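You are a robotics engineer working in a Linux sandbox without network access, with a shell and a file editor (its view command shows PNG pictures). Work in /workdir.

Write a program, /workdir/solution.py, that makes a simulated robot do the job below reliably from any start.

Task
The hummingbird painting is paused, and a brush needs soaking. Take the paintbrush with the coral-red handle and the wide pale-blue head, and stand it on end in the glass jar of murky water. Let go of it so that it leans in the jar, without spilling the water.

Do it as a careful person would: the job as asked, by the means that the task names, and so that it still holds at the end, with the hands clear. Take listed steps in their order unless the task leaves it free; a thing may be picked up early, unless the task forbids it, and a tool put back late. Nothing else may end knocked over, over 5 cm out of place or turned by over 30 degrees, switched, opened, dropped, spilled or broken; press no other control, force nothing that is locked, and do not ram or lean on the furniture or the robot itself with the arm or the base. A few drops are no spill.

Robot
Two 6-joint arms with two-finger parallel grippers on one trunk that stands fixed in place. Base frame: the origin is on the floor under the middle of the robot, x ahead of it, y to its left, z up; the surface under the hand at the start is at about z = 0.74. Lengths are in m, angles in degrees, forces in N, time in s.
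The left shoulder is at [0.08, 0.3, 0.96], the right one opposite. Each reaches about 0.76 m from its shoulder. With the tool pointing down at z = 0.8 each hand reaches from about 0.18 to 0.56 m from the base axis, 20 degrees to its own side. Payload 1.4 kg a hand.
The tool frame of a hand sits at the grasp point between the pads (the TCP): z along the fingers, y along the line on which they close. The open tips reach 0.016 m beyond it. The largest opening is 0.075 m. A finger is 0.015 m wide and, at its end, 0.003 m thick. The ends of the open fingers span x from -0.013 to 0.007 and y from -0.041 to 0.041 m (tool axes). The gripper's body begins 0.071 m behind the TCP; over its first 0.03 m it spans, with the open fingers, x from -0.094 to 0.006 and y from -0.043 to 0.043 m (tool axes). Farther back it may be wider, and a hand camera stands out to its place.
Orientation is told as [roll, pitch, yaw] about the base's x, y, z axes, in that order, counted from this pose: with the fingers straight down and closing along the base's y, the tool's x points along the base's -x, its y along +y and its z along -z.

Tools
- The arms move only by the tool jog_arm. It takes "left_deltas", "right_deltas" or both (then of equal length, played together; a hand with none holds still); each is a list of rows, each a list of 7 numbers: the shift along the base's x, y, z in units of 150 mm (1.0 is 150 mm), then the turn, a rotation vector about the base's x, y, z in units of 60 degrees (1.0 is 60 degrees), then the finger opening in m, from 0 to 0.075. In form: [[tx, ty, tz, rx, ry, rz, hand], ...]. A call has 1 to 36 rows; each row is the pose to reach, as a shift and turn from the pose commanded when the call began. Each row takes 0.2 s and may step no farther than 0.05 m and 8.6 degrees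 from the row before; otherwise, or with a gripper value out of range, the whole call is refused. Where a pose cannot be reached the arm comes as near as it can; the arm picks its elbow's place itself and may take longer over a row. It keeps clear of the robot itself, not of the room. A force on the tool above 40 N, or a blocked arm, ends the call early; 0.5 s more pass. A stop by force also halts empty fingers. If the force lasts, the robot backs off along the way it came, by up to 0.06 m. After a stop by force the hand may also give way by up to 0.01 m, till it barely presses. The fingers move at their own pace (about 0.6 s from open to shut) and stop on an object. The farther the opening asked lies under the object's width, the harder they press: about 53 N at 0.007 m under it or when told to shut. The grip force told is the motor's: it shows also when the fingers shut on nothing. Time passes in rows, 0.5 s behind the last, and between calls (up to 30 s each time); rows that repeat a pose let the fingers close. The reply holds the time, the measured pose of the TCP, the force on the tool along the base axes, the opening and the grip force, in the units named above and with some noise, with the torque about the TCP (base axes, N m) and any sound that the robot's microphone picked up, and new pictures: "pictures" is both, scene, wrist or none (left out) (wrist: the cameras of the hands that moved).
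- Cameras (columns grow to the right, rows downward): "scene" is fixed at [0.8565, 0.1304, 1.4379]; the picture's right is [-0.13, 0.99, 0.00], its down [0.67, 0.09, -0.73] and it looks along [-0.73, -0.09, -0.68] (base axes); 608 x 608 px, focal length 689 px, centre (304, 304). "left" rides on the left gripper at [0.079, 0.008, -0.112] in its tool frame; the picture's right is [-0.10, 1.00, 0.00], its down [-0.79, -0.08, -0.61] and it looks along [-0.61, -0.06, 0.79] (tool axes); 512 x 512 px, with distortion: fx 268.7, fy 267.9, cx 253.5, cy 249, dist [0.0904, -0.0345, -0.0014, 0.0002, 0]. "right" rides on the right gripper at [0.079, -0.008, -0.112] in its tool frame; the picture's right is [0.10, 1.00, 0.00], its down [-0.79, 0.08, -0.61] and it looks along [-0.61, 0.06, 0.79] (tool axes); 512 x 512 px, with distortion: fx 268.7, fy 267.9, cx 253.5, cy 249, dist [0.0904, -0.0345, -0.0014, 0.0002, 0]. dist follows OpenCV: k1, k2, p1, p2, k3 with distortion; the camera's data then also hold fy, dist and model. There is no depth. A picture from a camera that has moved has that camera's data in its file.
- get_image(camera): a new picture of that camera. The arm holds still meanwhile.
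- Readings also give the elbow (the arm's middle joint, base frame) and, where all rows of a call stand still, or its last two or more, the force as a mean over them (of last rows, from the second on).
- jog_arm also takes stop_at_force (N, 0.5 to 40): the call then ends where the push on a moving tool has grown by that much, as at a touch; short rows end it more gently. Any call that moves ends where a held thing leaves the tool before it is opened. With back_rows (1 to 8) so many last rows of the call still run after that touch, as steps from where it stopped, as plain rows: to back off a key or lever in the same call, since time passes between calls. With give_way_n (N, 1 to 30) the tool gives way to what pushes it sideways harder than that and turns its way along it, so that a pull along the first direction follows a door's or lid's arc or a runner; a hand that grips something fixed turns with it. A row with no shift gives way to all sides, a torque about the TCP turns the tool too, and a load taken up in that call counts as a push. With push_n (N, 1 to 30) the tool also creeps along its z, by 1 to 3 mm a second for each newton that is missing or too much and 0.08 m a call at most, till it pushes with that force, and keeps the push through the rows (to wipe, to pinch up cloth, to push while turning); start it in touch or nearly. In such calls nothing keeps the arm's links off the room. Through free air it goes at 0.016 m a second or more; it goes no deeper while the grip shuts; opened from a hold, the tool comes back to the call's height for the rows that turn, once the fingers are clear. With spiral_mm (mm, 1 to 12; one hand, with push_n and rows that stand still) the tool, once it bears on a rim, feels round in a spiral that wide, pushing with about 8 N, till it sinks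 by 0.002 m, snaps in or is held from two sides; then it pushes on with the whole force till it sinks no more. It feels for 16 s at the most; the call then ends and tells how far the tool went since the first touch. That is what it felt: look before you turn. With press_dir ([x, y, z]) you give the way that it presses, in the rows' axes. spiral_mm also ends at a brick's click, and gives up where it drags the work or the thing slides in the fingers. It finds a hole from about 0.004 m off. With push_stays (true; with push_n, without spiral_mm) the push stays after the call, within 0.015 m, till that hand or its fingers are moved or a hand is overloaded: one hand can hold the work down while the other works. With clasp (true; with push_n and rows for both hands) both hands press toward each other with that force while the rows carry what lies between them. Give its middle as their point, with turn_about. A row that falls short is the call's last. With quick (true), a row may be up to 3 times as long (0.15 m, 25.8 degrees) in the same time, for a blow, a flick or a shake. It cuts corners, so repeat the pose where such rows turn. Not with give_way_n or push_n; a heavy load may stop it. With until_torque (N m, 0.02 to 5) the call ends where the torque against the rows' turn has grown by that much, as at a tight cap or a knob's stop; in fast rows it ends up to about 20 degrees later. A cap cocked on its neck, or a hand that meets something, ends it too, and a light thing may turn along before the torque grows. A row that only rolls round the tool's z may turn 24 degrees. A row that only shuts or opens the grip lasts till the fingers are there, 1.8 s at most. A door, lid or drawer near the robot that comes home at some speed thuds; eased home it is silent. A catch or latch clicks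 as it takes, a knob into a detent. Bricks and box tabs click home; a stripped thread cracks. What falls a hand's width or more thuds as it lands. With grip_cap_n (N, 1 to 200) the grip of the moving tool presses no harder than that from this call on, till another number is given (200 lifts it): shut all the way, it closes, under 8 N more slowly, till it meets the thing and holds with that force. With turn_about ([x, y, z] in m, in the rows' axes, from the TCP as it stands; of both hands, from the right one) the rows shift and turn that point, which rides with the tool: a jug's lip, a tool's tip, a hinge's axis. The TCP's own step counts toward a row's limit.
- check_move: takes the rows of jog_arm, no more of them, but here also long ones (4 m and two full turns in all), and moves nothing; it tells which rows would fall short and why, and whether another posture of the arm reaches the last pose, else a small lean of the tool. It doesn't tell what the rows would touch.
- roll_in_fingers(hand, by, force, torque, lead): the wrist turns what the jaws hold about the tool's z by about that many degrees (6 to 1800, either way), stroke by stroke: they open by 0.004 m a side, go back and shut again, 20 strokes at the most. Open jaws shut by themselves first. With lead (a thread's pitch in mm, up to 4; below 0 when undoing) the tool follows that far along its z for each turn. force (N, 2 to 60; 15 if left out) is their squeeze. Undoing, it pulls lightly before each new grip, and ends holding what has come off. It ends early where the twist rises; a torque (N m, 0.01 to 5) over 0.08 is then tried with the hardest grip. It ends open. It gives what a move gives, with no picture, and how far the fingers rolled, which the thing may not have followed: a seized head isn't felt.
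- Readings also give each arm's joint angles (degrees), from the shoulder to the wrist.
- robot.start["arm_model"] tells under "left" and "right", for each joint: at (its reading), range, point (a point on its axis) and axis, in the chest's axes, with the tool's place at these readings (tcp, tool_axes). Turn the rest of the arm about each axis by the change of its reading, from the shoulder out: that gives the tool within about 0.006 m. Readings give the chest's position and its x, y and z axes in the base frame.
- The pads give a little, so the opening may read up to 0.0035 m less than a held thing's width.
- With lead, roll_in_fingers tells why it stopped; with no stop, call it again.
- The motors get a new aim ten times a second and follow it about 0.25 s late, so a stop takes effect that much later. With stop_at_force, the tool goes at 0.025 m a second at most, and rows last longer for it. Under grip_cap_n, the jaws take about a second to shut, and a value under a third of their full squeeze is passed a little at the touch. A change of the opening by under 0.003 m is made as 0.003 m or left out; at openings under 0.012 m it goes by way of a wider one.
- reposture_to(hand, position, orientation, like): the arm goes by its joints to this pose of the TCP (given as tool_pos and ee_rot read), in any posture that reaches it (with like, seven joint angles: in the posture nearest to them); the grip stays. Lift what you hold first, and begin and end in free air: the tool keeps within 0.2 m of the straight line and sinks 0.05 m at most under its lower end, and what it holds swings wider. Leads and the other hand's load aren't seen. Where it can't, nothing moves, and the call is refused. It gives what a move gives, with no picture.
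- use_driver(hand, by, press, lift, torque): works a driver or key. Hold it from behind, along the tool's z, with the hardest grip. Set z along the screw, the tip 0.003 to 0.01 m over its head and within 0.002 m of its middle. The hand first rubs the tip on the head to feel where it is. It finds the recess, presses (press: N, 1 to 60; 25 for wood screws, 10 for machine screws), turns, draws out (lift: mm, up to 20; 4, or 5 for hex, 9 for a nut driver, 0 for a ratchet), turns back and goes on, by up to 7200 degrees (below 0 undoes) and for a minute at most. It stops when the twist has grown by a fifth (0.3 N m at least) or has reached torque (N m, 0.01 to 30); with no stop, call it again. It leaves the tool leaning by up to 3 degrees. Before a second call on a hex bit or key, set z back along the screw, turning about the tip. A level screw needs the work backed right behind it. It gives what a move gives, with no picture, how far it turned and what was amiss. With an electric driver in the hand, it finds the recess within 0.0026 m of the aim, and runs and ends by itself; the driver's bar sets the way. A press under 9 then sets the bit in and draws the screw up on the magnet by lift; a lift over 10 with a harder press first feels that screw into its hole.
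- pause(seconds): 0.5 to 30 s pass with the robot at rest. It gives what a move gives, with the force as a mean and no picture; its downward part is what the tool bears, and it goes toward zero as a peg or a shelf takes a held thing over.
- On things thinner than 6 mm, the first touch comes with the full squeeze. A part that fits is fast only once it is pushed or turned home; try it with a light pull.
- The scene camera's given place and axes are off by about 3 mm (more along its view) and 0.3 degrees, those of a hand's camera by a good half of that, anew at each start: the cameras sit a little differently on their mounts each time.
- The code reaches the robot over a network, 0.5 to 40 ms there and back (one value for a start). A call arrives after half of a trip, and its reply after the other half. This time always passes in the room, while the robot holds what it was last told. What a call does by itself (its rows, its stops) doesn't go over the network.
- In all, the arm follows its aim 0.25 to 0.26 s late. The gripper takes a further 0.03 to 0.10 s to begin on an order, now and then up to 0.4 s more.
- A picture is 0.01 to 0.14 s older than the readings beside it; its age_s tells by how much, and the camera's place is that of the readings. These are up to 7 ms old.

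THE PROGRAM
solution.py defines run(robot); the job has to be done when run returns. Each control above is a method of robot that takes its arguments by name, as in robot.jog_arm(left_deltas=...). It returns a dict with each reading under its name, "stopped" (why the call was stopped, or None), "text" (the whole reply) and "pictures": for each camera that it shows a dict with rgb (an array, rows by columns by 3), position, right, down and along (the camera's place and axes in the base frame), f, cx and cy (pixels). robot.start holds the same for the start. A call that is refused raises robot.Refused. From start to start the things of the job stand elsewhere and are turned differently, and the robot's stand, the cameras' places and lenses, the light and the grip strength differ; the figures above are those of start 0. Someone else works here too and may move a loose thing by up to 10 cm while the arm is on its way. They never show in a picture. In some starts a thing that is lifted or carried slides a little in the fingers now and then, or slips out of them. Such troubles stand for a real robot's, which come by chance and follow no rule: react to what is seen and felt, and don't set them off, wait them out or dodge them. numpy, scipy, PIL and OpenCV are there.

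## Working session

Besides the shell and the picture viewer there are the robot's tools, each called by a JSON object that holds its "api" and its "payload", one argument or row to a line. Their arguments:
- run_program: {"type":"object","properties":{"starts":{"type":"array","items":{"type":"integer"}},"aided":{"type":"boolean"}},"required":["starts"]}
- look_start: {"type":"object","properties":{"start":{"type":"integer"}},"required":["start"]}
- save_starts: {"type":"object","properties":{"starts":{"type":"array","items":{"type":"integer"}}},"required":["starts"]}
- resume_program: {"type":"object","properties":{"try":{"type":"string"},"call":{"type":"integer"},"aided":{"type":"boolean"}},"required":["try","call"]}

Start 0 reads:
time_s: 0.0
left_tool_pos: [0.303, 0.2981, 1.0262]
left_ee_rot: [-0.4, 0.7, -0.5]
left_ft_force: [-0.5, -0.7, 0.3]
left_moment: [0.02, -0.01, 0.0]
left_gripper_width: 0.075
left_gripper_force: 0.2
left_joint angles: [0.2, 4.7, 0.0, 89.3, 86.7, 89.6, -0.3]
left_elbow: [0.1021, 0.3001, 1.223]
right_tool_pos: [0.3005, -0.2559, 1.0262]
right_ee_rot: [0.5, -0.3, 0.0]
right_ft_force: [-0.1, -0.4, -0.4]
right_moment: [0.04, 0.01, -0.01]
right_gripper_width: 0.075
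right_gripper_force: 0.2
right_joint angles: [8.6, 3.9, 0.0, 90.0, 85.8, 89.5, 8.6]
right_elbow: [0.0971, -0.294, 1.2232]
chest position: [0.0, 0.0001, 0.9601]
chest axes: [[1.0, 0.0, 0.0], [0.0, 1.0, 0.0], [0.0, 0.0, 1.0]]
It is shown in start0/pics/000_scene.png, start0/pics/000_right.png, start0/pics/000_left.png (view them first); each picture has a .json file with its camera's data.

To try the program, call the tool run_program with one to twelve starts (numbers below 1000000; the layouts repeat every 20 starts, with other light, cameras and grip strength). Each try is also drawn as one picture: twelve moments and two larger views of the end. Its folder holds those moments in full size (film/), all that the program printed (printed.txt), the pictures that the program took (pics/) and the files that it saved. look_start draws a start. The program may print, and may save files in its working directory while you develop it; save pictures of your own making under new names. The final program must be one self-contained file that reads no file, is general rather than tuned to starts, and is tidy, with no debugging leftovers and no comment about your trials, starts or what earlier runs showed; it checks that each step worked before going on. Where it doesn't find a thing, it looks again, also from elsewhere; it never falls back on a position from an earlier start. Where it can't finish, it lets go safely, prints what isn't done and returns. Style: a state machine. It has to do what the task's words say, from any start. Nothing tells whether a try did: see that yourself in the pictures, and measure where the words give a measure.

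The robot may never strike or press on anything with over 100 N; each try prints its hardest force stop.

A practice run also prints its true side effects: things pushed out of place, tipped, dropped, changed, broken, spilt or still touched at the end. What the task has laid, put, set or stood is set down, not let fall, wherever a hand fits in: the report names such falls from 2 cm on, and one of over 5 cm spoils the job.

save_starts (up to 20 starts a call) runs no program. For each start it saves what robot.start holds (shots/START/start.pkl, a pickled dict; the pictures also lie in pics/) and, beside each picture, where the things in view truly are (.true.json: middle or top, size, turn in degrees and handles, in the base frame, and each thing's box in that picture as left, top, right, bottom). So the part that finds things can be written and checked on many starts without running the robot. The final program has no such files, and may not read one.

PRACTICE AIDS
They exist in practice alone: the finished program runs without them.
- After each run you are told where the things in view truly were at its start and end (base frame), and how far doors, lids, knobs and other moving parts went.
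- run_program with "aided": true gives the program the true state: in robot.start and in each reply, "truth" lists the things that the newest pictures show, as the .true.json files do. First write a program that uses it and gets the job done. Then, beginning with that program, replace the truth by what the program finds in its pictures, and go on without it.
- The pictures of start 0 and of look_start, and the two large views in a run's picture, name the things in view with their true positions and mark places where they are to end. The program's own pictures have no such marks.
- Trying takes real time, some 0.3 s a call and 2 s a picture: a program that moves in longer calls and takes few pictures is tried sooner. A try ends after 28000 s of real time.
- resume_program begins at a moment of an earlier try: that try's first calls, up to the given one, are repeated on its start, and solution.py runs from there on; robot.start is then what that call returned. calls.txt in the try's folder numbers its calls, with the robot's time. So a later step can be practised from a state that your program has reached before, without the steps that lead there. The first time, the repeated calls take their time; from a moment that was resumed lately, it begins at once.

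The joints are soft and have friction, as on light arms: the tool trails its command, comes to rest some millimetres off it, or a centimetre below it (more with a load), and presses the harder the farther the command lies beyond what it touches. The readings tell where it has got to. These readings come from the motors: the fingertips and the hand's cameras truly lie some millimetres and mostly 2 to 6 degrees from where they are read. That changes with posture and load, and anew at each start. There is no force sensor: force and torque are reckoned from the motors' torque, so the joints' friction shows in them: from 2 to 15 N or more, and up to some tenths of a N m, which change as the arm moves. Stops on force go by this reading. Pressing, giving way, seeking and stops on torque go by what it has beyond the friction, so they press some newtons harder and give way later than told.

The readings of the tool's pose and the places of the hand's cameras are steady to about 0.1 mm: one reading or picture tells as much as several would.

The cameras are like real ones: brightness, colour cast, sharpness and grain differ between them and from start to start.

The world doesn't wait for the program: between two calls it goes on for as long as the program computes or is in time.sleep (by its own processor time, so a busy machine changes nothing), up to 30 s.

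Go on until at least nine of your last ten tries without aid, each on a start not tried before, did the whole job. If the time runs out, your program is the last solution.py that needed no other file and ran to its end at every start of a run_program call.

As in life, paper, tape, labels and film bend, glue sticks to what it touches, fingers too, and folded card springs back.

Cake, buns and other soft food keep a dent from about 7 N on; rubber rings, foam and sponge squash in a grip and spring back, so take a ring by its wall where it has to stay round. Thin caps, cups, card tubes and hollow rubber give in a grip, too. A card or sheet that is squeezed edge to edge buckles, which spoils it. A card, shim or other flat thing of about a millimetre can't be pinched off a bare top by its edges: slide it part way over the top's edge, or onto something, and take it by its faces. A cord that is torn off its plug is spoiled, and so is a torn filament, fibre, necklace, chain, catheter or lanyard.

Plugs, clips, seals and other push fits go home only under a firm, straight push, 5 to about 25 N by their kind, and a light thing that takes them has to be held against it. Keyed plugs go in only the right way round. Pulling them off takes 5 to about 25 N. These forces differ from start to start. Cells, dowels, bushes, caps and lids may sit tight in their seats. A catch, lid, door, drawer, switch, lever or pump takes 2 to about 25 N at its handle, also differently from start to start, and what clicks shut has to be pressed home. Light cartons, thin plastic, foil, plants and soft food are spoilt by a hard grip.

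```bash
cd /workdir; ls -laR . | head -50; cat start0/pics/*.json; nproc; free -g; python3 -c "import cv2, scipy, numpy, sys; print(cv2.__version__, scipy.__version__, numpy.__version__, sys.version)"
```

```text
.:
total 16
drwxr-xr-x  4 agent agent 4096 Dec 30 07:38 .
drwxr-xr-x 22 root  root  4096 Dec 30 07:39 ..
drwxr-xr-x  2 agent agent 4096 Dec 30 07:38 pics
drwxr-xr-x  3 agent agent 4096 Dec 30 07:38 start0

./pics:
total 8
drwxr-xr-x 2 agent agent 4096 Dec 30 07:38 .
drwxr-xr-x 4 agent agent 4096 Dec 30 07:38 ..

./start0:
total 12
drwxr-xr-x 3 agent agent 4096 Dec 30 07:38 .
drwxr-xr-x 4 agent agent 4096 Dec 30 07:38 ..
drwxr-xr-x 2 agent agent 4096 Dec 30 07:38 pics

./start0/pics:
total 1276
drwxr-xr-x 2 agent agent   4096 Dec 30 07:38 .
drwxr-xr-x 3 agent agent   4096 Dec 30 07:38 ..
-rw-r--r-- 1 agent agent    276 Jan  1  1970 000_left.json
-rw-r--r-- 1 agent agent 373260 Jan  1  1970 000_left.png
-rw-r--r-- 1 agent agent    274 Jan  1  1970 000_right.json
-rw-r--r-- 1 agent agent 382596 Jan  1  1970 000_right.png
-rw-r--r-- 1 agent agent    197 Jan  1  1970 000_scene.json
-rw-r--r-- 1 agent agent 523418 Jan  1  1970 000_scene.png
{"position": [0.2258, 0.3076, 1.1398], "right": [0.1078, 0.9941, -0.0074], "down": [0.7928, -0.0815, 0.604], "along": [0.5998, -0.071, -0.797], "f": 268.7, "cx": 253.5, "cy": 249.0, "fy": 267.9, "dist": [0.0904, -0.0345, -0.0014, 0.0002, 0], "model": "radial", "age_s": 0.049}{"position": [0.22, -0.2639, 1.1393], "right": [-0.0957, 0.9954, 0.0086], "down": [0.7832, 0.07, 0.6179], "along": [0.6144, 0.0659, -0.7863], "f": 268.7, "cx": 253.5, "cy": 249.0, "fy": 267.9, "dist": [0.0904, -0.0345, -0.0014, 0.0002, 0], "model": "radial", "age_s": 0.049}{"position": [0.8565, 0.1304, 1.4379], "right": [-0.1262, 0.992, 0.0], "down": [0.6743,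 0.0858, -0.7334], "along": [-0.7276, -0.0925, -0.6798], "f": 688.8, "cx": 304.0, "cy": 304.0, "age_s": 0.036}2
               total        used        free      shared  buff/cache   available
Mem:               3           0           3           0           0           3
Swap:              0           0           0
4.12.0 1.16.1 2.3.5 3.13.15 (main, Aug  5 2026, 12:25:43) [GCC 15.3.0]
```

View /workdir/start0/pics/000_scene.png

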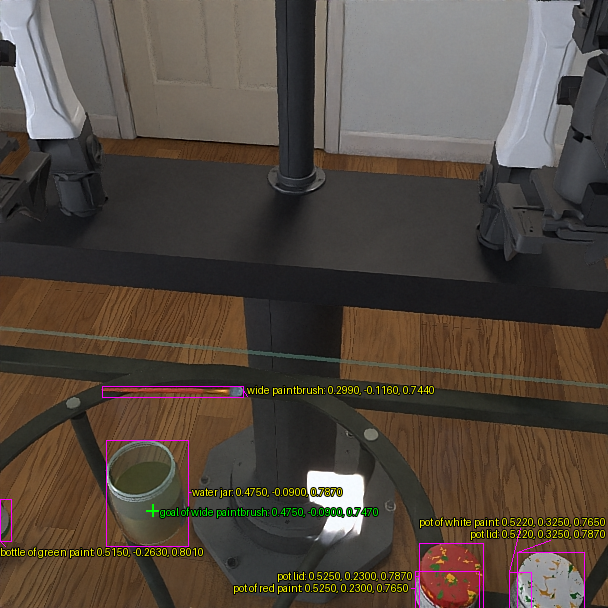

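View /workdir/start0/pics/000_right.png

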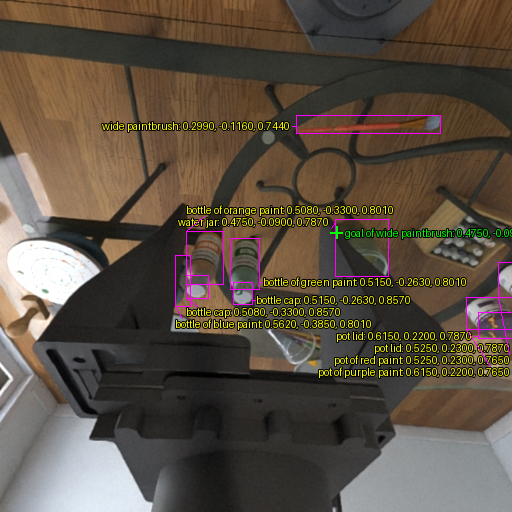

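View /workdir/start0/pics/000_left.png

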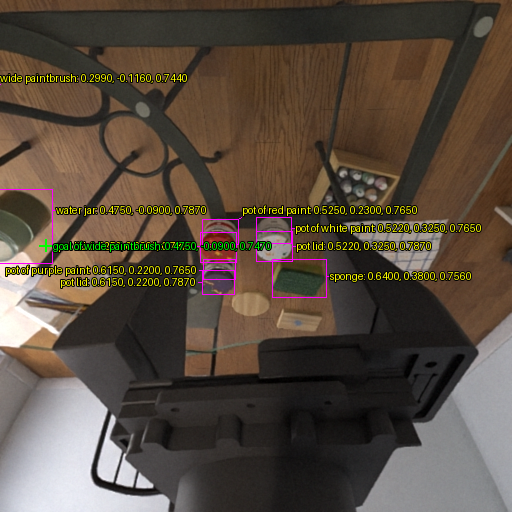

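{"api": "save_starts", "payload": {
  "starts": [0,1,2,3,4,5,6,7,8,9,10,11,12,13,14,15,16,17,18,19]
}}

```text
shots/0: start.pkl, pics/000_scene.true.json, pics/000_right.true.json, pics/000_left.true.json
shots/1: start.pkl, pics/000_scene.true.json, pics/000_right.true.json, pics/000_left.true.json
shots/2: start.pkl, pics/000_scene.true.json, pics/000_right.true.json, pics/000_left.true.json
shots/3: start.pkl, pics/000_scene.true.json, pics/000_right.true.json, pics/000_left.true.json
shots/4: start.pkl, pics/000_scene.true.json, pics/000_right.true.json, pics/000_left.true.json
shots/5: start.pkl, pics/000_scene.true.json, pics/000_right.true.json, pics/000_left.true.json
shots/6: start.pkl, pics/000_scene.true.json, pics/000_right.true.json, pics/000_left.true.json
shots/7: start.pkl, pics/000_scene.true.json, pics/000_right.true.json, pics/000_left.true.json
shots/8: start.pkl, pics/000_scene.true.json, pics/000_right.true.json, pics/000_left.true.json
shots/9: start.pkl, pics/000_scene.true.json, pics/000_right.true.json, pics/000_left.true.json
shots/10: start.pkl, pics/000_scene.true.json, pics/000_right.true.json, pics/000_left.true.json
shots/11: start.pkl, pics/000_scene.true.json, pics/000_right.true.json, pics/000_left.true.json
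shots/12: start.pkl, pics/000_scene.true.json, pics/000_right.true.json, pics/000_left.true.json
shots/13: start.pkl, pics/000_scene.true.json, pics/000_right.true.json, pics/000_left.true.json
shots/14: start.pkl, pics/000_scene.true.json, pics/000_right.true.json, pics/000_left.true.json
shots/15: start.pkl, pics/000_scene.true.json, pics/000_right.true.json, pics/000_left.true.json
shots/16: start.pkl, pics/000_scene.true.json, pics/000_right.true.json, pics/000_left.true.json
shots/17: start.pkl, pics/000_scene.true.json, pics/000_right.true.json, pics/000_left.true.json
shots/18: start.pkl, pics/000_scene.true.json, pics/000_right.true.json, pics/000_left.true.json
shots/19: start.pkl, pics/000_scene.true.json, pics/000_right.true.json, pics/000_left.true.json
```

```bash
cd /workdir; ls -R shots/0; cat shots/0/pics/000_scene.true.json; echo; cat shots/0/pics/000_right.true.json; python3 - <<'E'
import pickle
d=pickle.load(open('shots/0/start.pkl','rb'))
def show(d,ind=0):
    for k,v in d.items():
        if isinstance(v,dict):
            print(' '*ind+str(k)+':'); show(v,ind+2)
        elif hasattr(v,'shape'): print(' '*ind+str(k),v.shape,v.dtype)
        else: print(' '*ind+str(k),repr(v))
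show(d)
E
```

```text
shots/0:
pics
start.pkl

shots/0/pics:
000_left.json
000_left.png
000_left.true.json
000_right.json
000_right.png
000_right.true.json
000_scene.json
000_scene.png
000_scene.true.json
{"time_s": 0.0, "things": [{"name": "wide paintbrush", "centre": [0.299, -0.116, 0.744], "size": [0.183, 0.016, 0.007], "yaw": 97.0, "tilt": 0, "foot_top_z": [0.739, 0.748], "box": [102, 386, 243, 397]}, {"name": "water jar", "centre": [0.475, -0.09, 0.787], "size": [0.076, 0.076, 0.095], "yaw": -178.0, "tilt": 0, "foot_top_z": [0.74, 0.835], "box": [106, 440, 188, 546]}, {"name": "bottle cap", "centre": [0.515, -0.263, 0.857], "size": [0.027, 0.027, 0.019], "yaw": -95.0, "tilt": 0, "foot_top_z": [0.847, 0.866]}, {"name": "bottle cap", "centre": [0.508, -0.33, 0.857], "size": [0.027, 0.027, 0.019], "yaw": -100.0, "tilt": 0, "foot_top_z": [0.847, 0.866]}, {"name": "bottle of green paint", "centre": [0.515, -0.263, 0.801], "size": [0.046, 0.046, 0.123], "yaw": -95.0, "tilt": 0, "foot_top_z": [0.74, 0.863], "box": [0, 499, 11, 541]}, {"name": "bottle of orange paint", "centre": [0.508, -0.33, 0.801], "size": [0.046, 0.046, 0.123], "yaw": -100.0, "tilt": 0, "foot_top_z": [0.74, 0.863]}, {"name": "pot lid", "centre": [0.522, 0.325, 0.787], "size": [0.06, 0.06, 0.012], "yaw": -90.0, "tilt": 0, "foot_top_z": [0.781, 0.793], "box": [517, 552, 584, 608]}, {"name": "pot lid", "centre": [0.525, 0.23, 0.787], "size": [0.06, 0.06, 0.012], "yaw": -90.0, "tilt": 0, "foot_top_z": [0.781, 0.793], "box": [419, 543, 483, 608]}, {"name": "pot of white paint", "centre": [0.522, 0.325, 0.765], "size": [0.06, 0.06, 0.05], "yaw": -90.0, "tilt": 0, "foot_top_z": [0.74, 0.79], "box": [509, 572, 531, 608]}, {"name": "pot of red paint", "centre": [0.525, 0.23, 0.765], "size": [0.06, 0.06, 0.05],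 "yaw": -90.0, "tilt": 0, "foot_top_z": [0.74, 0.79], "box": [415, 571, 479, 608]}, {"name": "bottle of blue paint", "centre": [0.562, -0.385, 0.801], "size": [0.046, 0.046, 0.123], "yaw": -70.0, "tilt": 0, "foot_top_z": [0.74, 0.863]}, {"name": "pot lid", "centre": [0.615, 0.22, 0.787], "size": [0.06, 0.06, 0.012], "yaw": -90.0, "tilt": 0, "foot_top_z": [0.781, 0.793]}, {"name": "pot of purple paint", "centre": [0.615, 0.22, 0.765], "size": [0.06, 0.06, 0.05], "yaw": -90.0, "tilt": 0, "foot_top_z": [0.74, 0.79]}, {"name": "sponge", "centre": [0.64, 0.38, 0.756], "corners": [[0.623, 0.431, 0.743], [0.599, 0.344, 0.743], [0.657, 0.329, 0.743], [0.681, 0.416, 0.769]], "top_z": 0.772}]}
{"time_s": 0.0, "things": [{"name": "wide paintbrush", "centre": [0.299, -0.116, 0.744], "size": [0.183, 0.016, 0.007], "yaw": 97.0, "tilt": 0, "foot_top_z": [0.739, 0.748], "box": [296, 115, 440, 133]}, {"name": "water jar", "centre": [0.475, -0.09, 0.787], "size": [0.076, 0.076, 0.095], "yaw": -178.0, "tilt": 0, "foot_top_z": [0.74, 0.835], "box": [335, 219, 388, 276]}, {"name": "bottle cap", "centre": [0.515, -0.263, 0.857], "size": [0.027, 0.027, 0.019], "yaw": -95.0, "tilt": 0, "foot_top_z": [0.847, 0.866], "box": [233, 282, 252, 304]}, {"name": "bottle cap", "centre": [0.508, -0.33, 0.857], "size": [0.027, 0.027, 0.019], "yaw": -100.0, "tilt": 0, "foot_top_z": [0.847, 0.866], "box": [186, 275, 208, 298]}, {"name": "bottle of green paint", "centre": [0.515, -0.263, 0.801], "size": [0.046, 0.046, 0.123], "yaw": -95.0, "tilt": 0, "foot_top_z": [0.74, 0.863], "box": [230, 238, 259, 289]}, {"name": "bottle of orange paint", "centre": [0.508, -0.33, 0.801], "size": [0.046, 0.046, 0.123], "yaw": -100.0, "tilt": 0, "foot_top_z": [0.74, 0.863], "box": [186, 231, 223, 284]}, {"name": "pot lid",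 "centre": [0.522, 0.325, 0.787], "size": [0.06, 0.06, 0.012], "yaw": -90.0, "tilt": 0, "foot_top_z": [0.781, 0.793]}, {"name": "pot lid", "centre": [0.525, 0.23, 0.787], "size": [0.06, 0.06, 0.012], "yaw": -90.0, "tilt": 0, "foot_top_z": [0.781, 0.793], "box": [514, 284, 521, 304]}, {"name": "pot of white paint", "centre": [0.522, 0.325, 0.765], "size": [0.06, 0.06, 0.05], "yaw": -90.0, "tilt": 0, "foot_top_z": [0.74, 0.79]}, {"name": "pot of red paint", "centre": [0.525, 0.23, 0.765], "size": [0.06, 0.06, 0.05], "yaw": -90.0, "tilt": 0, "foot_top_z": [0.74, 0.79], "box": [498, 262, 521, 297]}, {"name": "bottle of blue paint", "centre": [0.562, -0.385, 0.801], "size": [0.046, 0.046, 0.123], "yaw": -70.0, "tilt": 0, "foot_top_z": [0.74, 0.863], "box": [175, 255, 190, 306]}, {"name": "pot lid", "centre": [0.615, 0.22, 0.787], "size": [0.06, 0.06, 0.012], "yaw": -90.0, "tilt": 0, "foot_top_z": [0.781, 0.793], "box": [478, 312, 521, 338]}, {"name": "pot of purple paint", "centre": [0.615, 0.22, 0.765], "size": [0.06, 0.06, 0.05], "yaw": -90.0, "tilt": 0, "foot_top_z": [0.74, 0.79], "box": [466, 297, 514, 329]}, {"name": "sponge", "centre": [0.64, 0.38, 0.756], "corners": [[0.623, 0.431, 0.743], [0.599, 0.344, 0.743], [0.657, 0.329, 0.743], [0.681, 0.416, 0.769]], "top_z": 0.772}]}stopped None
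text 'time_s: 0.0\nleft_tool_pos: [0.303, 0.2981, 1.0262]\nleft_ee_rot: [-0.4, 0.7, -0.5]\nleft_ft_force: [-0.5, -0.7, 0.3]\nleft_moment: [0.02, -0.01, 0.0]\nleft_gripper_width: 0.075\nleft_gripper_force: 0.2\nleft_joint angles: [0.2, 4.7, 0.0, 89.3, 86.7, 89.6, -0.3]\nleft_elbow: [0.1021, 0.3001, 1.223]\nright_tool_pos: [0.3005, -0.2559, 1.0262]\nright_ee_rot: [0.5, -0.3, 0.0]\nright_ft_force: [-0.1, -0.4, -0.4]\nright_moment: [0.04, 0.01, -0.01]\nright_gripper_width: 0.075\nright_gripper_force: 0.2\nright_joint angles: [8.6, 3.9, 0.0, 90.0, 85.8, 89.5, 8.6]\nright_elbow: [0.0971, -0.294, 1.2232]\nchest position: [0.0, 0.0001, 0.9601]\nchest axes: [[1.0, 0.0, 0.0], [0.0, 1.0, 0.0], [0.0, 0.0, 1.0]]'
time_s 0.0
left_tool_pos [0.303, 0.2981, 1.0262]
left_ee_rot [-0.4, 0.7, -0.5]
left_ft_force [-0.5, -0.7, 0.3]
left_moment [0.02, -0.01, 0.0]
left_gripper_width 0.075
left_gripper_force 0.2
left_joint angles [0.2, 4.7, 0.0, 89.3, 86.7, 89.6, -0.3]
left_elbow [0.1021, 0.3001, 1.223]
right_tool_pos [0.3005, -0.2559, 1.0262]
right_ee_rot [0.5, -0.3, 0.0]
right_ft_force [-0.1, -0.4, -0.4]
right_moment [0.04, 0.01, -0.01]
right_gripper_width 0.075
right_gripper_force 0.2
right_joint angles [8.6, 3.9, 0.0, 90.0, 85.8, 89.5, 8.6]
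right_elbow [0.0971, -0.294, 1.2232]
chest position [0.0, 0.0001, 0.9601]
chest axes [[1.0, 0.0, 0.0], [0.0, 1.0, 0.0], [0.0, 0.0, 1.0]]
pictures:
  scene:
    position (3,) float64
    right (3,) float64
    down (3,) float64
    along (3,) float64
    f 688.8
    cx 304.0
    cy 304.0
    age_s 0.036
    rgb (608, 608, 3) uint8
  right:
    position (3,) float64
    right (3,) float64
    down (3,) float64
    along (3,) float64
    f 268.7
    cx 253.5
    cy 249.0
    fy 267.9
    dist (5,) float64
    model 'radial'
    age_s 0.049
    rgb (512, 512, 3) uint8
  left:
    position (3,) float64
    right (3,) float64
    down (3,) float64
    along (3,) float64
    f 268.7
    cx 253.5
    cy 249.0
    fy 267.9
    dist (5,) float64
    model 'radial'
    age_s 0.049
    rgb (512, 512, 3) uint8
arm_model:
  left:
    at [0.22, 4.68, 0.0, 89.32, 86.74, 89.62, -0.29]
    range [[-148.0, 173.0], [-88.0, 118.0], [0.0, 0.0], [2.0, 175.0], [-88.0, 88.0], [2.0, 178.0], [-118.0, 118.0]]
    point [[0.06, 0.3, -0.0409], [0.08, 0.2999, 0.0], [0.08, 0.2999, 0.0], [0.1015, 0.2998, 0.2631], [0.3501, 0.2989, 0.3059], [0.3887, 0.2987, 0.2314], [0.3487, 0.2987, 0.1966]]
    axis [[0.0, 0.0, -1.0], [0.0038, 1.0, 0.0], [0.0, 0.0, 0.0], [0.0038, 1.0, 0.0], [0.0038, 1.0, 0.0], [0.9999, -0.0038, -0.0128], [0.0129, 0.0065, 0.9999]]
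    slides [False, False, False, False, False, False, False]
    tcp [0.303, 0.2982, 0.0662]
    tool_axes [[-0.9999, 0.0089, 0.0128], [0.0088, 0.9999, -0.0066], [-0.0129, -0.0065, -0.9999]]
  right:
    at [8.56, 3.86, 0.0, 89.98, 85.82, 89.52, 8.56]
    range [[-148.0, 173.0], [-88.0, 118.0], [0.0, 0.0], [2.0, 175.0], [-88.0, 88.0], [2.0, 178.0], [-118.0, 118.0]]
    point [[0.06, -0.3, -0.0409], [0.0798, -0.297, 0.0], [0.0798, -0.297, 0.0], [0.0974, -0.2943, 0.2634], [0.3431, -0.2574, 0.3069], [0.3826, -0.2514, 0.2331], [0.3437, -0.257, 0.1976]]
    axis [[0.0, 0.0, 1.0], [-0.1489, 0.9889, 0.0], [0.0, 0.0, 0.0], [-0.1489, 0.9889, 0.0], [-0.1489, 0.9889, 0.0], [-0.9888, -0.1489, -0.0059], [0.0046, 0.0091, -0.9999]]
    slides [False, False, False, False, False, False, False]
    tcp [0.3003, -0.2558, 0.0664]
    tool_axes [[-1.0, 0.0, -0.0046], [0.0, 1.0, 0.0091], [0.0046, 0.0091, -0.9999]]
```

```bash
cd /workdir; python3 - <<'E'
import pickle,json,numpy as np
from PIL import Image
for s in range(20):
    d=pickle.load(open(f'shots/{s}/start.pkl','rb'))
    t={}
    for c in ['scene','left','right']:
        for th in json.load(open(f'shots/{s}/pics/000_{c}.true.json'))['things']:
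            t.setdefault(th['name'],th)
    b=t.get('wide paintbrush'); j=t.get('water jar')
    print(s,'brush',b and (b['centre'],b['size'],b['yaw'],b['foot_top_z']),'jar',j and (j['centre'],j['size'],j['foot_top_z']), d['left_tool_pos'],d['right_tool_pos'],d['chest position'])
    print('     cam',d['pictures']['scene']['position'],d['pictures']['scene']['along'],d['pictures']['scene']['f'],[k for k in t if k not in('wide paintbrush','water jar')])
for c in ['scene','left','right']:
    for part in range(2):
        ims=[Image.fromarray(pickle.load(open(f'shots/{s}/start.pkl','rb'))['pictures'][c]['rgb']).resize((500,500)) for s in range(part*10,part*10+10)]
        M=Image.new('RGB',(2000,1500))
        for i,im in enumerate(ims): M.paste(im,(i%4*500,i//4*500))
        M.save(f'/tmp/m_{c}_{part}.png')
E
```

```text
0 brush ([0.299, -0.116, 0.744], [0.183, 0.016, 0.007], 97.0, [0.739, 0.748]) jar ([0.475, -0.09, 0.787], [0.076, 0.076, 0.095], [0.74, 0.835]) [0.303, 0.2981, 1.0262] [0.3005, -0.2559, 1.0262] [0.0, 0.0001, 0.9601]
     cam [0.8565 0.1304 1.4379] [-0.7276 -0.0925 -0.6798] 688.8 ['bottle cap', 'bottle of green paint', 'bottle of orange paint', 'pot lid', 'pot of white paint', 'pot of red paint', 'bottle of blue paint', 'pot of purple paint', 'sponge']
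1 brush ([0.507, -0.043, 0.744], [0.183, 0.016, 0.007], 68.0, [0.739, 0.748]) jar ([0.516, 0.122, 0.787], [0.076, 0.076, 0.095], [0.74, 0.835]) [0.2973, 0.1542, 1.0266] [0.2761, -0.4424, 1.0237] [-0.0, 0.0001, 0.96]
     cam [ 0.1215 -0.5295  1.5988] [ 0.2623  0.5483 -0.7941] 574.8 ['bottle cap', 'bottle of yellow paint', 'pot lid', 'bottle of orange paint', 'pot of red paint', 'bottle of green paint', 'bottle of blue paint', 'pot of white paint', 'turntable plate']
2 brush ([0.465, -0.245, 0.744], [0.183, 0.016, 0.007], 84.0, [0.739, 0.748]) jar ([0.519, 0.154, 0.787], [0.076, 0.076, 0.095], [0.74, 0.835]) [0.2566, 0.0899, 1.0269] [0.2484, -0.4742, 1.0242] [-0.0002, -0.0001, 0.9599]
     cam [ 1.1211 -0.1942  1.3727] [-0.8576  0.1036 -0.5037] 581.7 ['bottle cap', 'bottle of yellow paint', 'bottle of orange paint', 'pot lid', 'turntable plate', 'bottle of blue paint']
3 brush ([0.293, 0.0, 0.744], [0.183, 0.016, 0.007], 28.0, [0.739, 0.748]) jar ([0.501, 0.138, 0.787], [0.076, 0.076, 0.095], [0.74, 0.835]) [0.2825, 0.1783, 1.0263] [0.2619, -0.0794, 1.0262] [0.0, -0.0001, 0.9598]
     cam [ 0.8632 -0.2805  1.326 ] [-0.7105  0.4878 -0.5072] 835.2 ['bottle cap', 'pot lid', 'pot of red paint', 'bottle of green paint', 'bottle of orange paint', 'pot of white paint', 'pot of purple paint', 'bottle of yellow paint']
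4 brush ([0.436, -0.169, 0.744], [0.183, 0.016, 0.007], -165.0, [0.739, 0.748]) jar ([0.48, 0.016, 0.787], [0.076, 0.076, 0.095], [0.74, 0.835]) [0.3033, 0.3001, 1.029] [0.2932, -0.1654, 1.0295] [-0.0001, -0.0001, 0.96]
     cam [0.9521 0.3462 1.3529] [-0.7759 -0.3544 -0.5219] 740.3 ['bottle cap', 'pot lid', 'bottle of green paint', 'pot of white paint', 'pot of red paint', 'bottle of orange paint', 'bottle of yellow paint', 'bottle of blue paint', 'pot of purple paint', 'sponge']
5 brush ([0.34, -0.085, 0.744], [0.183, 0.016, 0.007], 83.0, [0.739, 0.748]) jar ([0.5, 0.192, 0.787], [0.076, 0.076, 0.095], [0.74, 0.835]) [0.2984, 0.1479, 1.0271] [0.2571, -0.0917, 1.0263] [-0.0, 0.0, 0.9599]
     cam [0.9313 0.2772 1.3581] [-0.7277 -0.3041 -0.6148] 835.2 ['bottle cap', 'bottle of green paint', 'bottle of orange paint', 'pot lid', 'pot of red paint', 'bottle of yellow paint', 'bottle of blue paint', 'bare clay hummingbird', 'pot of white paint', 'pot of purple paint']
6 brush ([0.445, -0.062, 0.744], [0.183, 0.016, 0.007], -97.0, [0.739, 0.748]) jar ([0.602, 0.148, 0.787], [0.076, 0.076, 0.095], [0.74, 0.835]) [0.2499, 0.1124, 1.026] [0.2517, -0.1036, 1.0263] [0.0001, -0.0, 0.96]
     cam [ 0.9607 -0.2938  1.3869] [-0.681   0.4485 -0.5788] 780.2 ['bottle cap', 'bottle of green paint', 'bottle of orange paint', 'pot lid', 'pot of red paint', 'bottle of yellow paint']
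7 brush ([0.421, -0.143, 0.744], [0.183, 0.016, 0.007], -113.0, [0.739, 0.748]) jar ([0.536, 0.021, 0.787], [0.076, 0.076, 0.095], [0.74, 0.835]) [0.2664, 0.0682, 1.0256] [0.2965, -0.1509, 1.0267] [0.0, 0.0, 0.96]
     cam [0.8848 0.218  1.4005] [-0.653  -0.3168 -0.6879] 825.1 ['bottle cap', 'bottle of green paint', 'bottle of orange paint', 'bottle of yellow paint', 'bottle of blue paint', 'pot lid']
8 brush ([0.362, 0.029, 0.744], [0.183, 0.016, 0.007], -19.0, [0.739, 0.748]) jar ([0.598, 0.162, 0.787], [0.076, 0.076, 0.095], [0.74, 0.835]) [0.3039, 0.2501, 1.0261] [0.2627, -0.0753, 1.026] [-0.0001, -0.0001, 0.96]
     cam [ 0.9662 -0.1989  1.35  ] [-0.7397  0.396  -0.5441] 822.0 ['pot lid', 'bottle cap', 'pot of red paint', 'pot of white paint', 'bottle of green paint', 'bottle of orange paint', 'pot of purple paint']
9 brush ([0.43, -0.15, 0.744], [0.183, 0.016, 0.007], 70.0, [0.739, 0.748]) jar ([0.527, 0.153, 0.787], [0.076, 0.076, 0.095], [0.74, 0.835]) [0.3001, 0.144, 1.0264] [0.2659, -0.4573, 1.0237] [0.0, -0.0, 0.96]
     cam [ 0.4164 -0.62    1.6409] [-0.0642  0.6468 -0.76  ] 775.5 ['bottle cap', 'bottle of yellow paint', 'pot lid', 'bottle of orange paint', 'pot of red paint', 'turntable plate', 'bottle of blue paint', 'used-up paint tub', 'bottle of green paint']
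10 brush ([0.383, -0.011, 0.744], [0.183, 0.016, 0.007], -140.0, [0.739, 0.748]) jar ([0.593, 0.128, 0.787], [0.076, 0.076, 0.095], [0.74, 0.835]) [0.2909, 0.167, 1.0263] [0.2568, -0.0937, 1.0262] [0.0002, 0.0001, 0.96]
     cam [0.8505 0.4842 1.3721] [-0.5751 -0.5212 -0.6306] 792.0 ['pot lid', 'bottle cap', 'pot of red paint', 'pot of white paint', 'bottle of green paint', 'bottle of orange paint', 'pot of purple paint']
11 brush ([0.307, -0.05, 0.744], [0.183, 0.016, 0.007], 14.0, [0.739, 0.748]) jar ([0.465, -0.068, 0.787], [0.076, 0.076, 0.095], [0.74, 0.835]) [0.2569, 0.089, 1.0271] [0.2757, -0.1865, 1.0257] [0.0, 0.0001, 0.96]
     cam [ 0.7397 -0.1007  1.521 ] [-0.5833  0.0718 -0.8091] 823.9 ['bottle cap', 'bottle of green paint', 'bottle of orange paint', 'pot lid', 'bottle of yellow paint', 'pot of red paint', 'bottle of blue paint', 'pot of white paint']
12 brush ([0.311, -0.217, 0.744], [0.183, 0.016, 0.007], -27.0, [0.739, 0.748]) jar ([0.418, 0.045, 0.787], [0.076, 0.076, 0.095], [0.74, 0.835]) [0.3064, 0.3, 1.0257] [0.2918, -0.2648, 1.0258] [0.0002, -0.0, 0.96]
     cam [0.9326 0.1834 1.3928] [-0.7982 -0.1819 -0.5743] 663.0 ['bottle cap', 'pot lid', 'bottle of green paint', 'bottle of orange paint', 'bottle of yellow paint', 'pot of white paint', 'pot of red paint', 'bottle of blue paint', 'pot of purple paint', 'sponge', 'painting rag']
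13 brush ([0.41, -0.149, 0.744], [0.183, 0.016, 0.007], 106.0, [0.739, 0.748]) jar ([0.518, -0.016, 0.787], [0.076, 0.076, 0.095], [0.74, 0.835]) [0.2607, 0.0836, 1.0264] [0.3156, -0.2359, 1.0264] [0.0002, 0.0001, 0.9599]
     cam [0.8854 0.0481 1.4328] [-0.6953 -0.1353 -0.7059] 778.6 ['bottle cap', 'bottle of green paint', 'bottle of orange paint', 'bottle of yellow paint', 'bottle of blue paint', 'pot lid', 'pot of red paint']
14 brush ([0.414, -0.131, 0.744], [0.183, 0.016, 0.007], -158.0, [0.739, 0.748]) jar ([0.491, 0.134, 0.787], [0.076, 0.076, 0.095], [0.74, 0.835]) [0.2493, 0.1072, 1.0265] [0.3081, -0.145, 1.0265] [0.0001, 0.0001, 0.9601]
     cam [0.8012 0.1626 1.5177] [-0.5653 -0.1893 -0.8029] 782.1 ['bottle cap', 'bottle of green paint', 'bottle of orange paint', 'bottle of yellow paint', 'bottle of blue paint', 'pot lid', 'pot of red paint']
15 brush ([0.321, -0.14, 0.744], [0.183, 0.016, 0.007], 85.0, [0.739, 0.748]) jar ([0.488, -0.052, 0.787], [0.076, 0.076, 0.095], [0.74, 0.835]) [0.306, 0.298, 1.0257] [0.2811, -0.1777, 1.026] [0.0001, -0.0001, 0.96]
     cam [0.6953 0.4256 1.513 ] [-0.4301 -0.5619 -0.7066] 835.2 ['bottle cap', 'pot lid', 'bottle of green paint', 'pot of white paint', 'pot of red paint', 'bottle of orange paint', 'bottle of yellow paint', 'pot of purple paint', 'bottle of blue paint', 'sponge']
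16 brush ([0.448, -0.129, 0.744], [0.183, 0.016, 0.007], -82.0, [0.739, 0.748]) jar ([0.562, 0.202, 0.787], [0.076, 0.076, 0.095], [0.74, 0.835]) [0.2503, 0.1066, 1.0266] [0.2698, -0.4515, 1.0226] [-0.0, -0.0002, 0.96]
     cam [ 0.9656 -0.4747  1.5121] [-0.6643  0.4248 -0.615 ] 529.9 ['bottle cap', 'bottle of yellow paint', 'turntable plate', 'bottle of orange paint', 'bottle of blue paint', 'painting turntable']
17 brush ([0.345, 0.008, 0.744], [0.183, 0.016, 0.007], -63.0, [0.739, 0.748]) jar ([0.493, 0.169, 0.787], [0.076, 0.076, 0.095], [0.74, 0.835]) [0.2935, 0.1573, 1.0269] [0.2619, -0.0791, 1.0265] [-0.0, -0.0001, 0.9599]
     cam [ 0.7136 -0.246   1.5037] [-0.5223  0.4413 -0.7297] 758.2 ['bottle cap', 'bottle of green paint', 'pot lid', 'bottle of orange paint', 'pot of red paint', 'bottle of yellow paint', 'bottle of blue paint', 'bare clay hummingbird', 'pot of white paint', 'pot of purple paint']
18 brush ([0.338, -0.115, 0.744], [0.183, 0.016, 0.007], -156.0, [0.739, 0.748]) jar ([0.493, 0.062, 0.787], [0.076, 0.076, 0.095], [0.74, 0.835]) [0.2628, 0.0757, 1.0259] [0.2955, -0.1617, 1.0294] [-0.0, 0.0, 0.9601]
     cam [0.5264 0.4449 1.4992] [-0.246  -0.5758 -0.7797] 835.2 ['bottle cap', 'bottle of green paint', 'bottle of orange paint', 'pot lid', 'bottle of yellow paint', 'pot of red paint', 'bottle of blue paint', 'bare clay hummingbird']
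19 brush ([0.343, -0.05, 0.744], [0.183, 0.016, 0.007], 70.0, [0.739, 0.748]) jar ([0.477, 0.011, 0.787], [0.076, 0.076, 0.095], [0.74, 0.835]) [0.2545, 0.1007, 1.0261] [0.2528, -0.1058, 1.0262] [-0.0001, 0.0001, 0.9601]
     cam [ 1.1171 -0.2578  1.6195] [-0.7371  0.239  -0.6321] 835.2 ['bottle cap', 'bottle of green paint', 'bottle of orange paint', 'pot lid', 'bottle of yellow paint', 'pot of red paint', 'bottle of blue paint']
```

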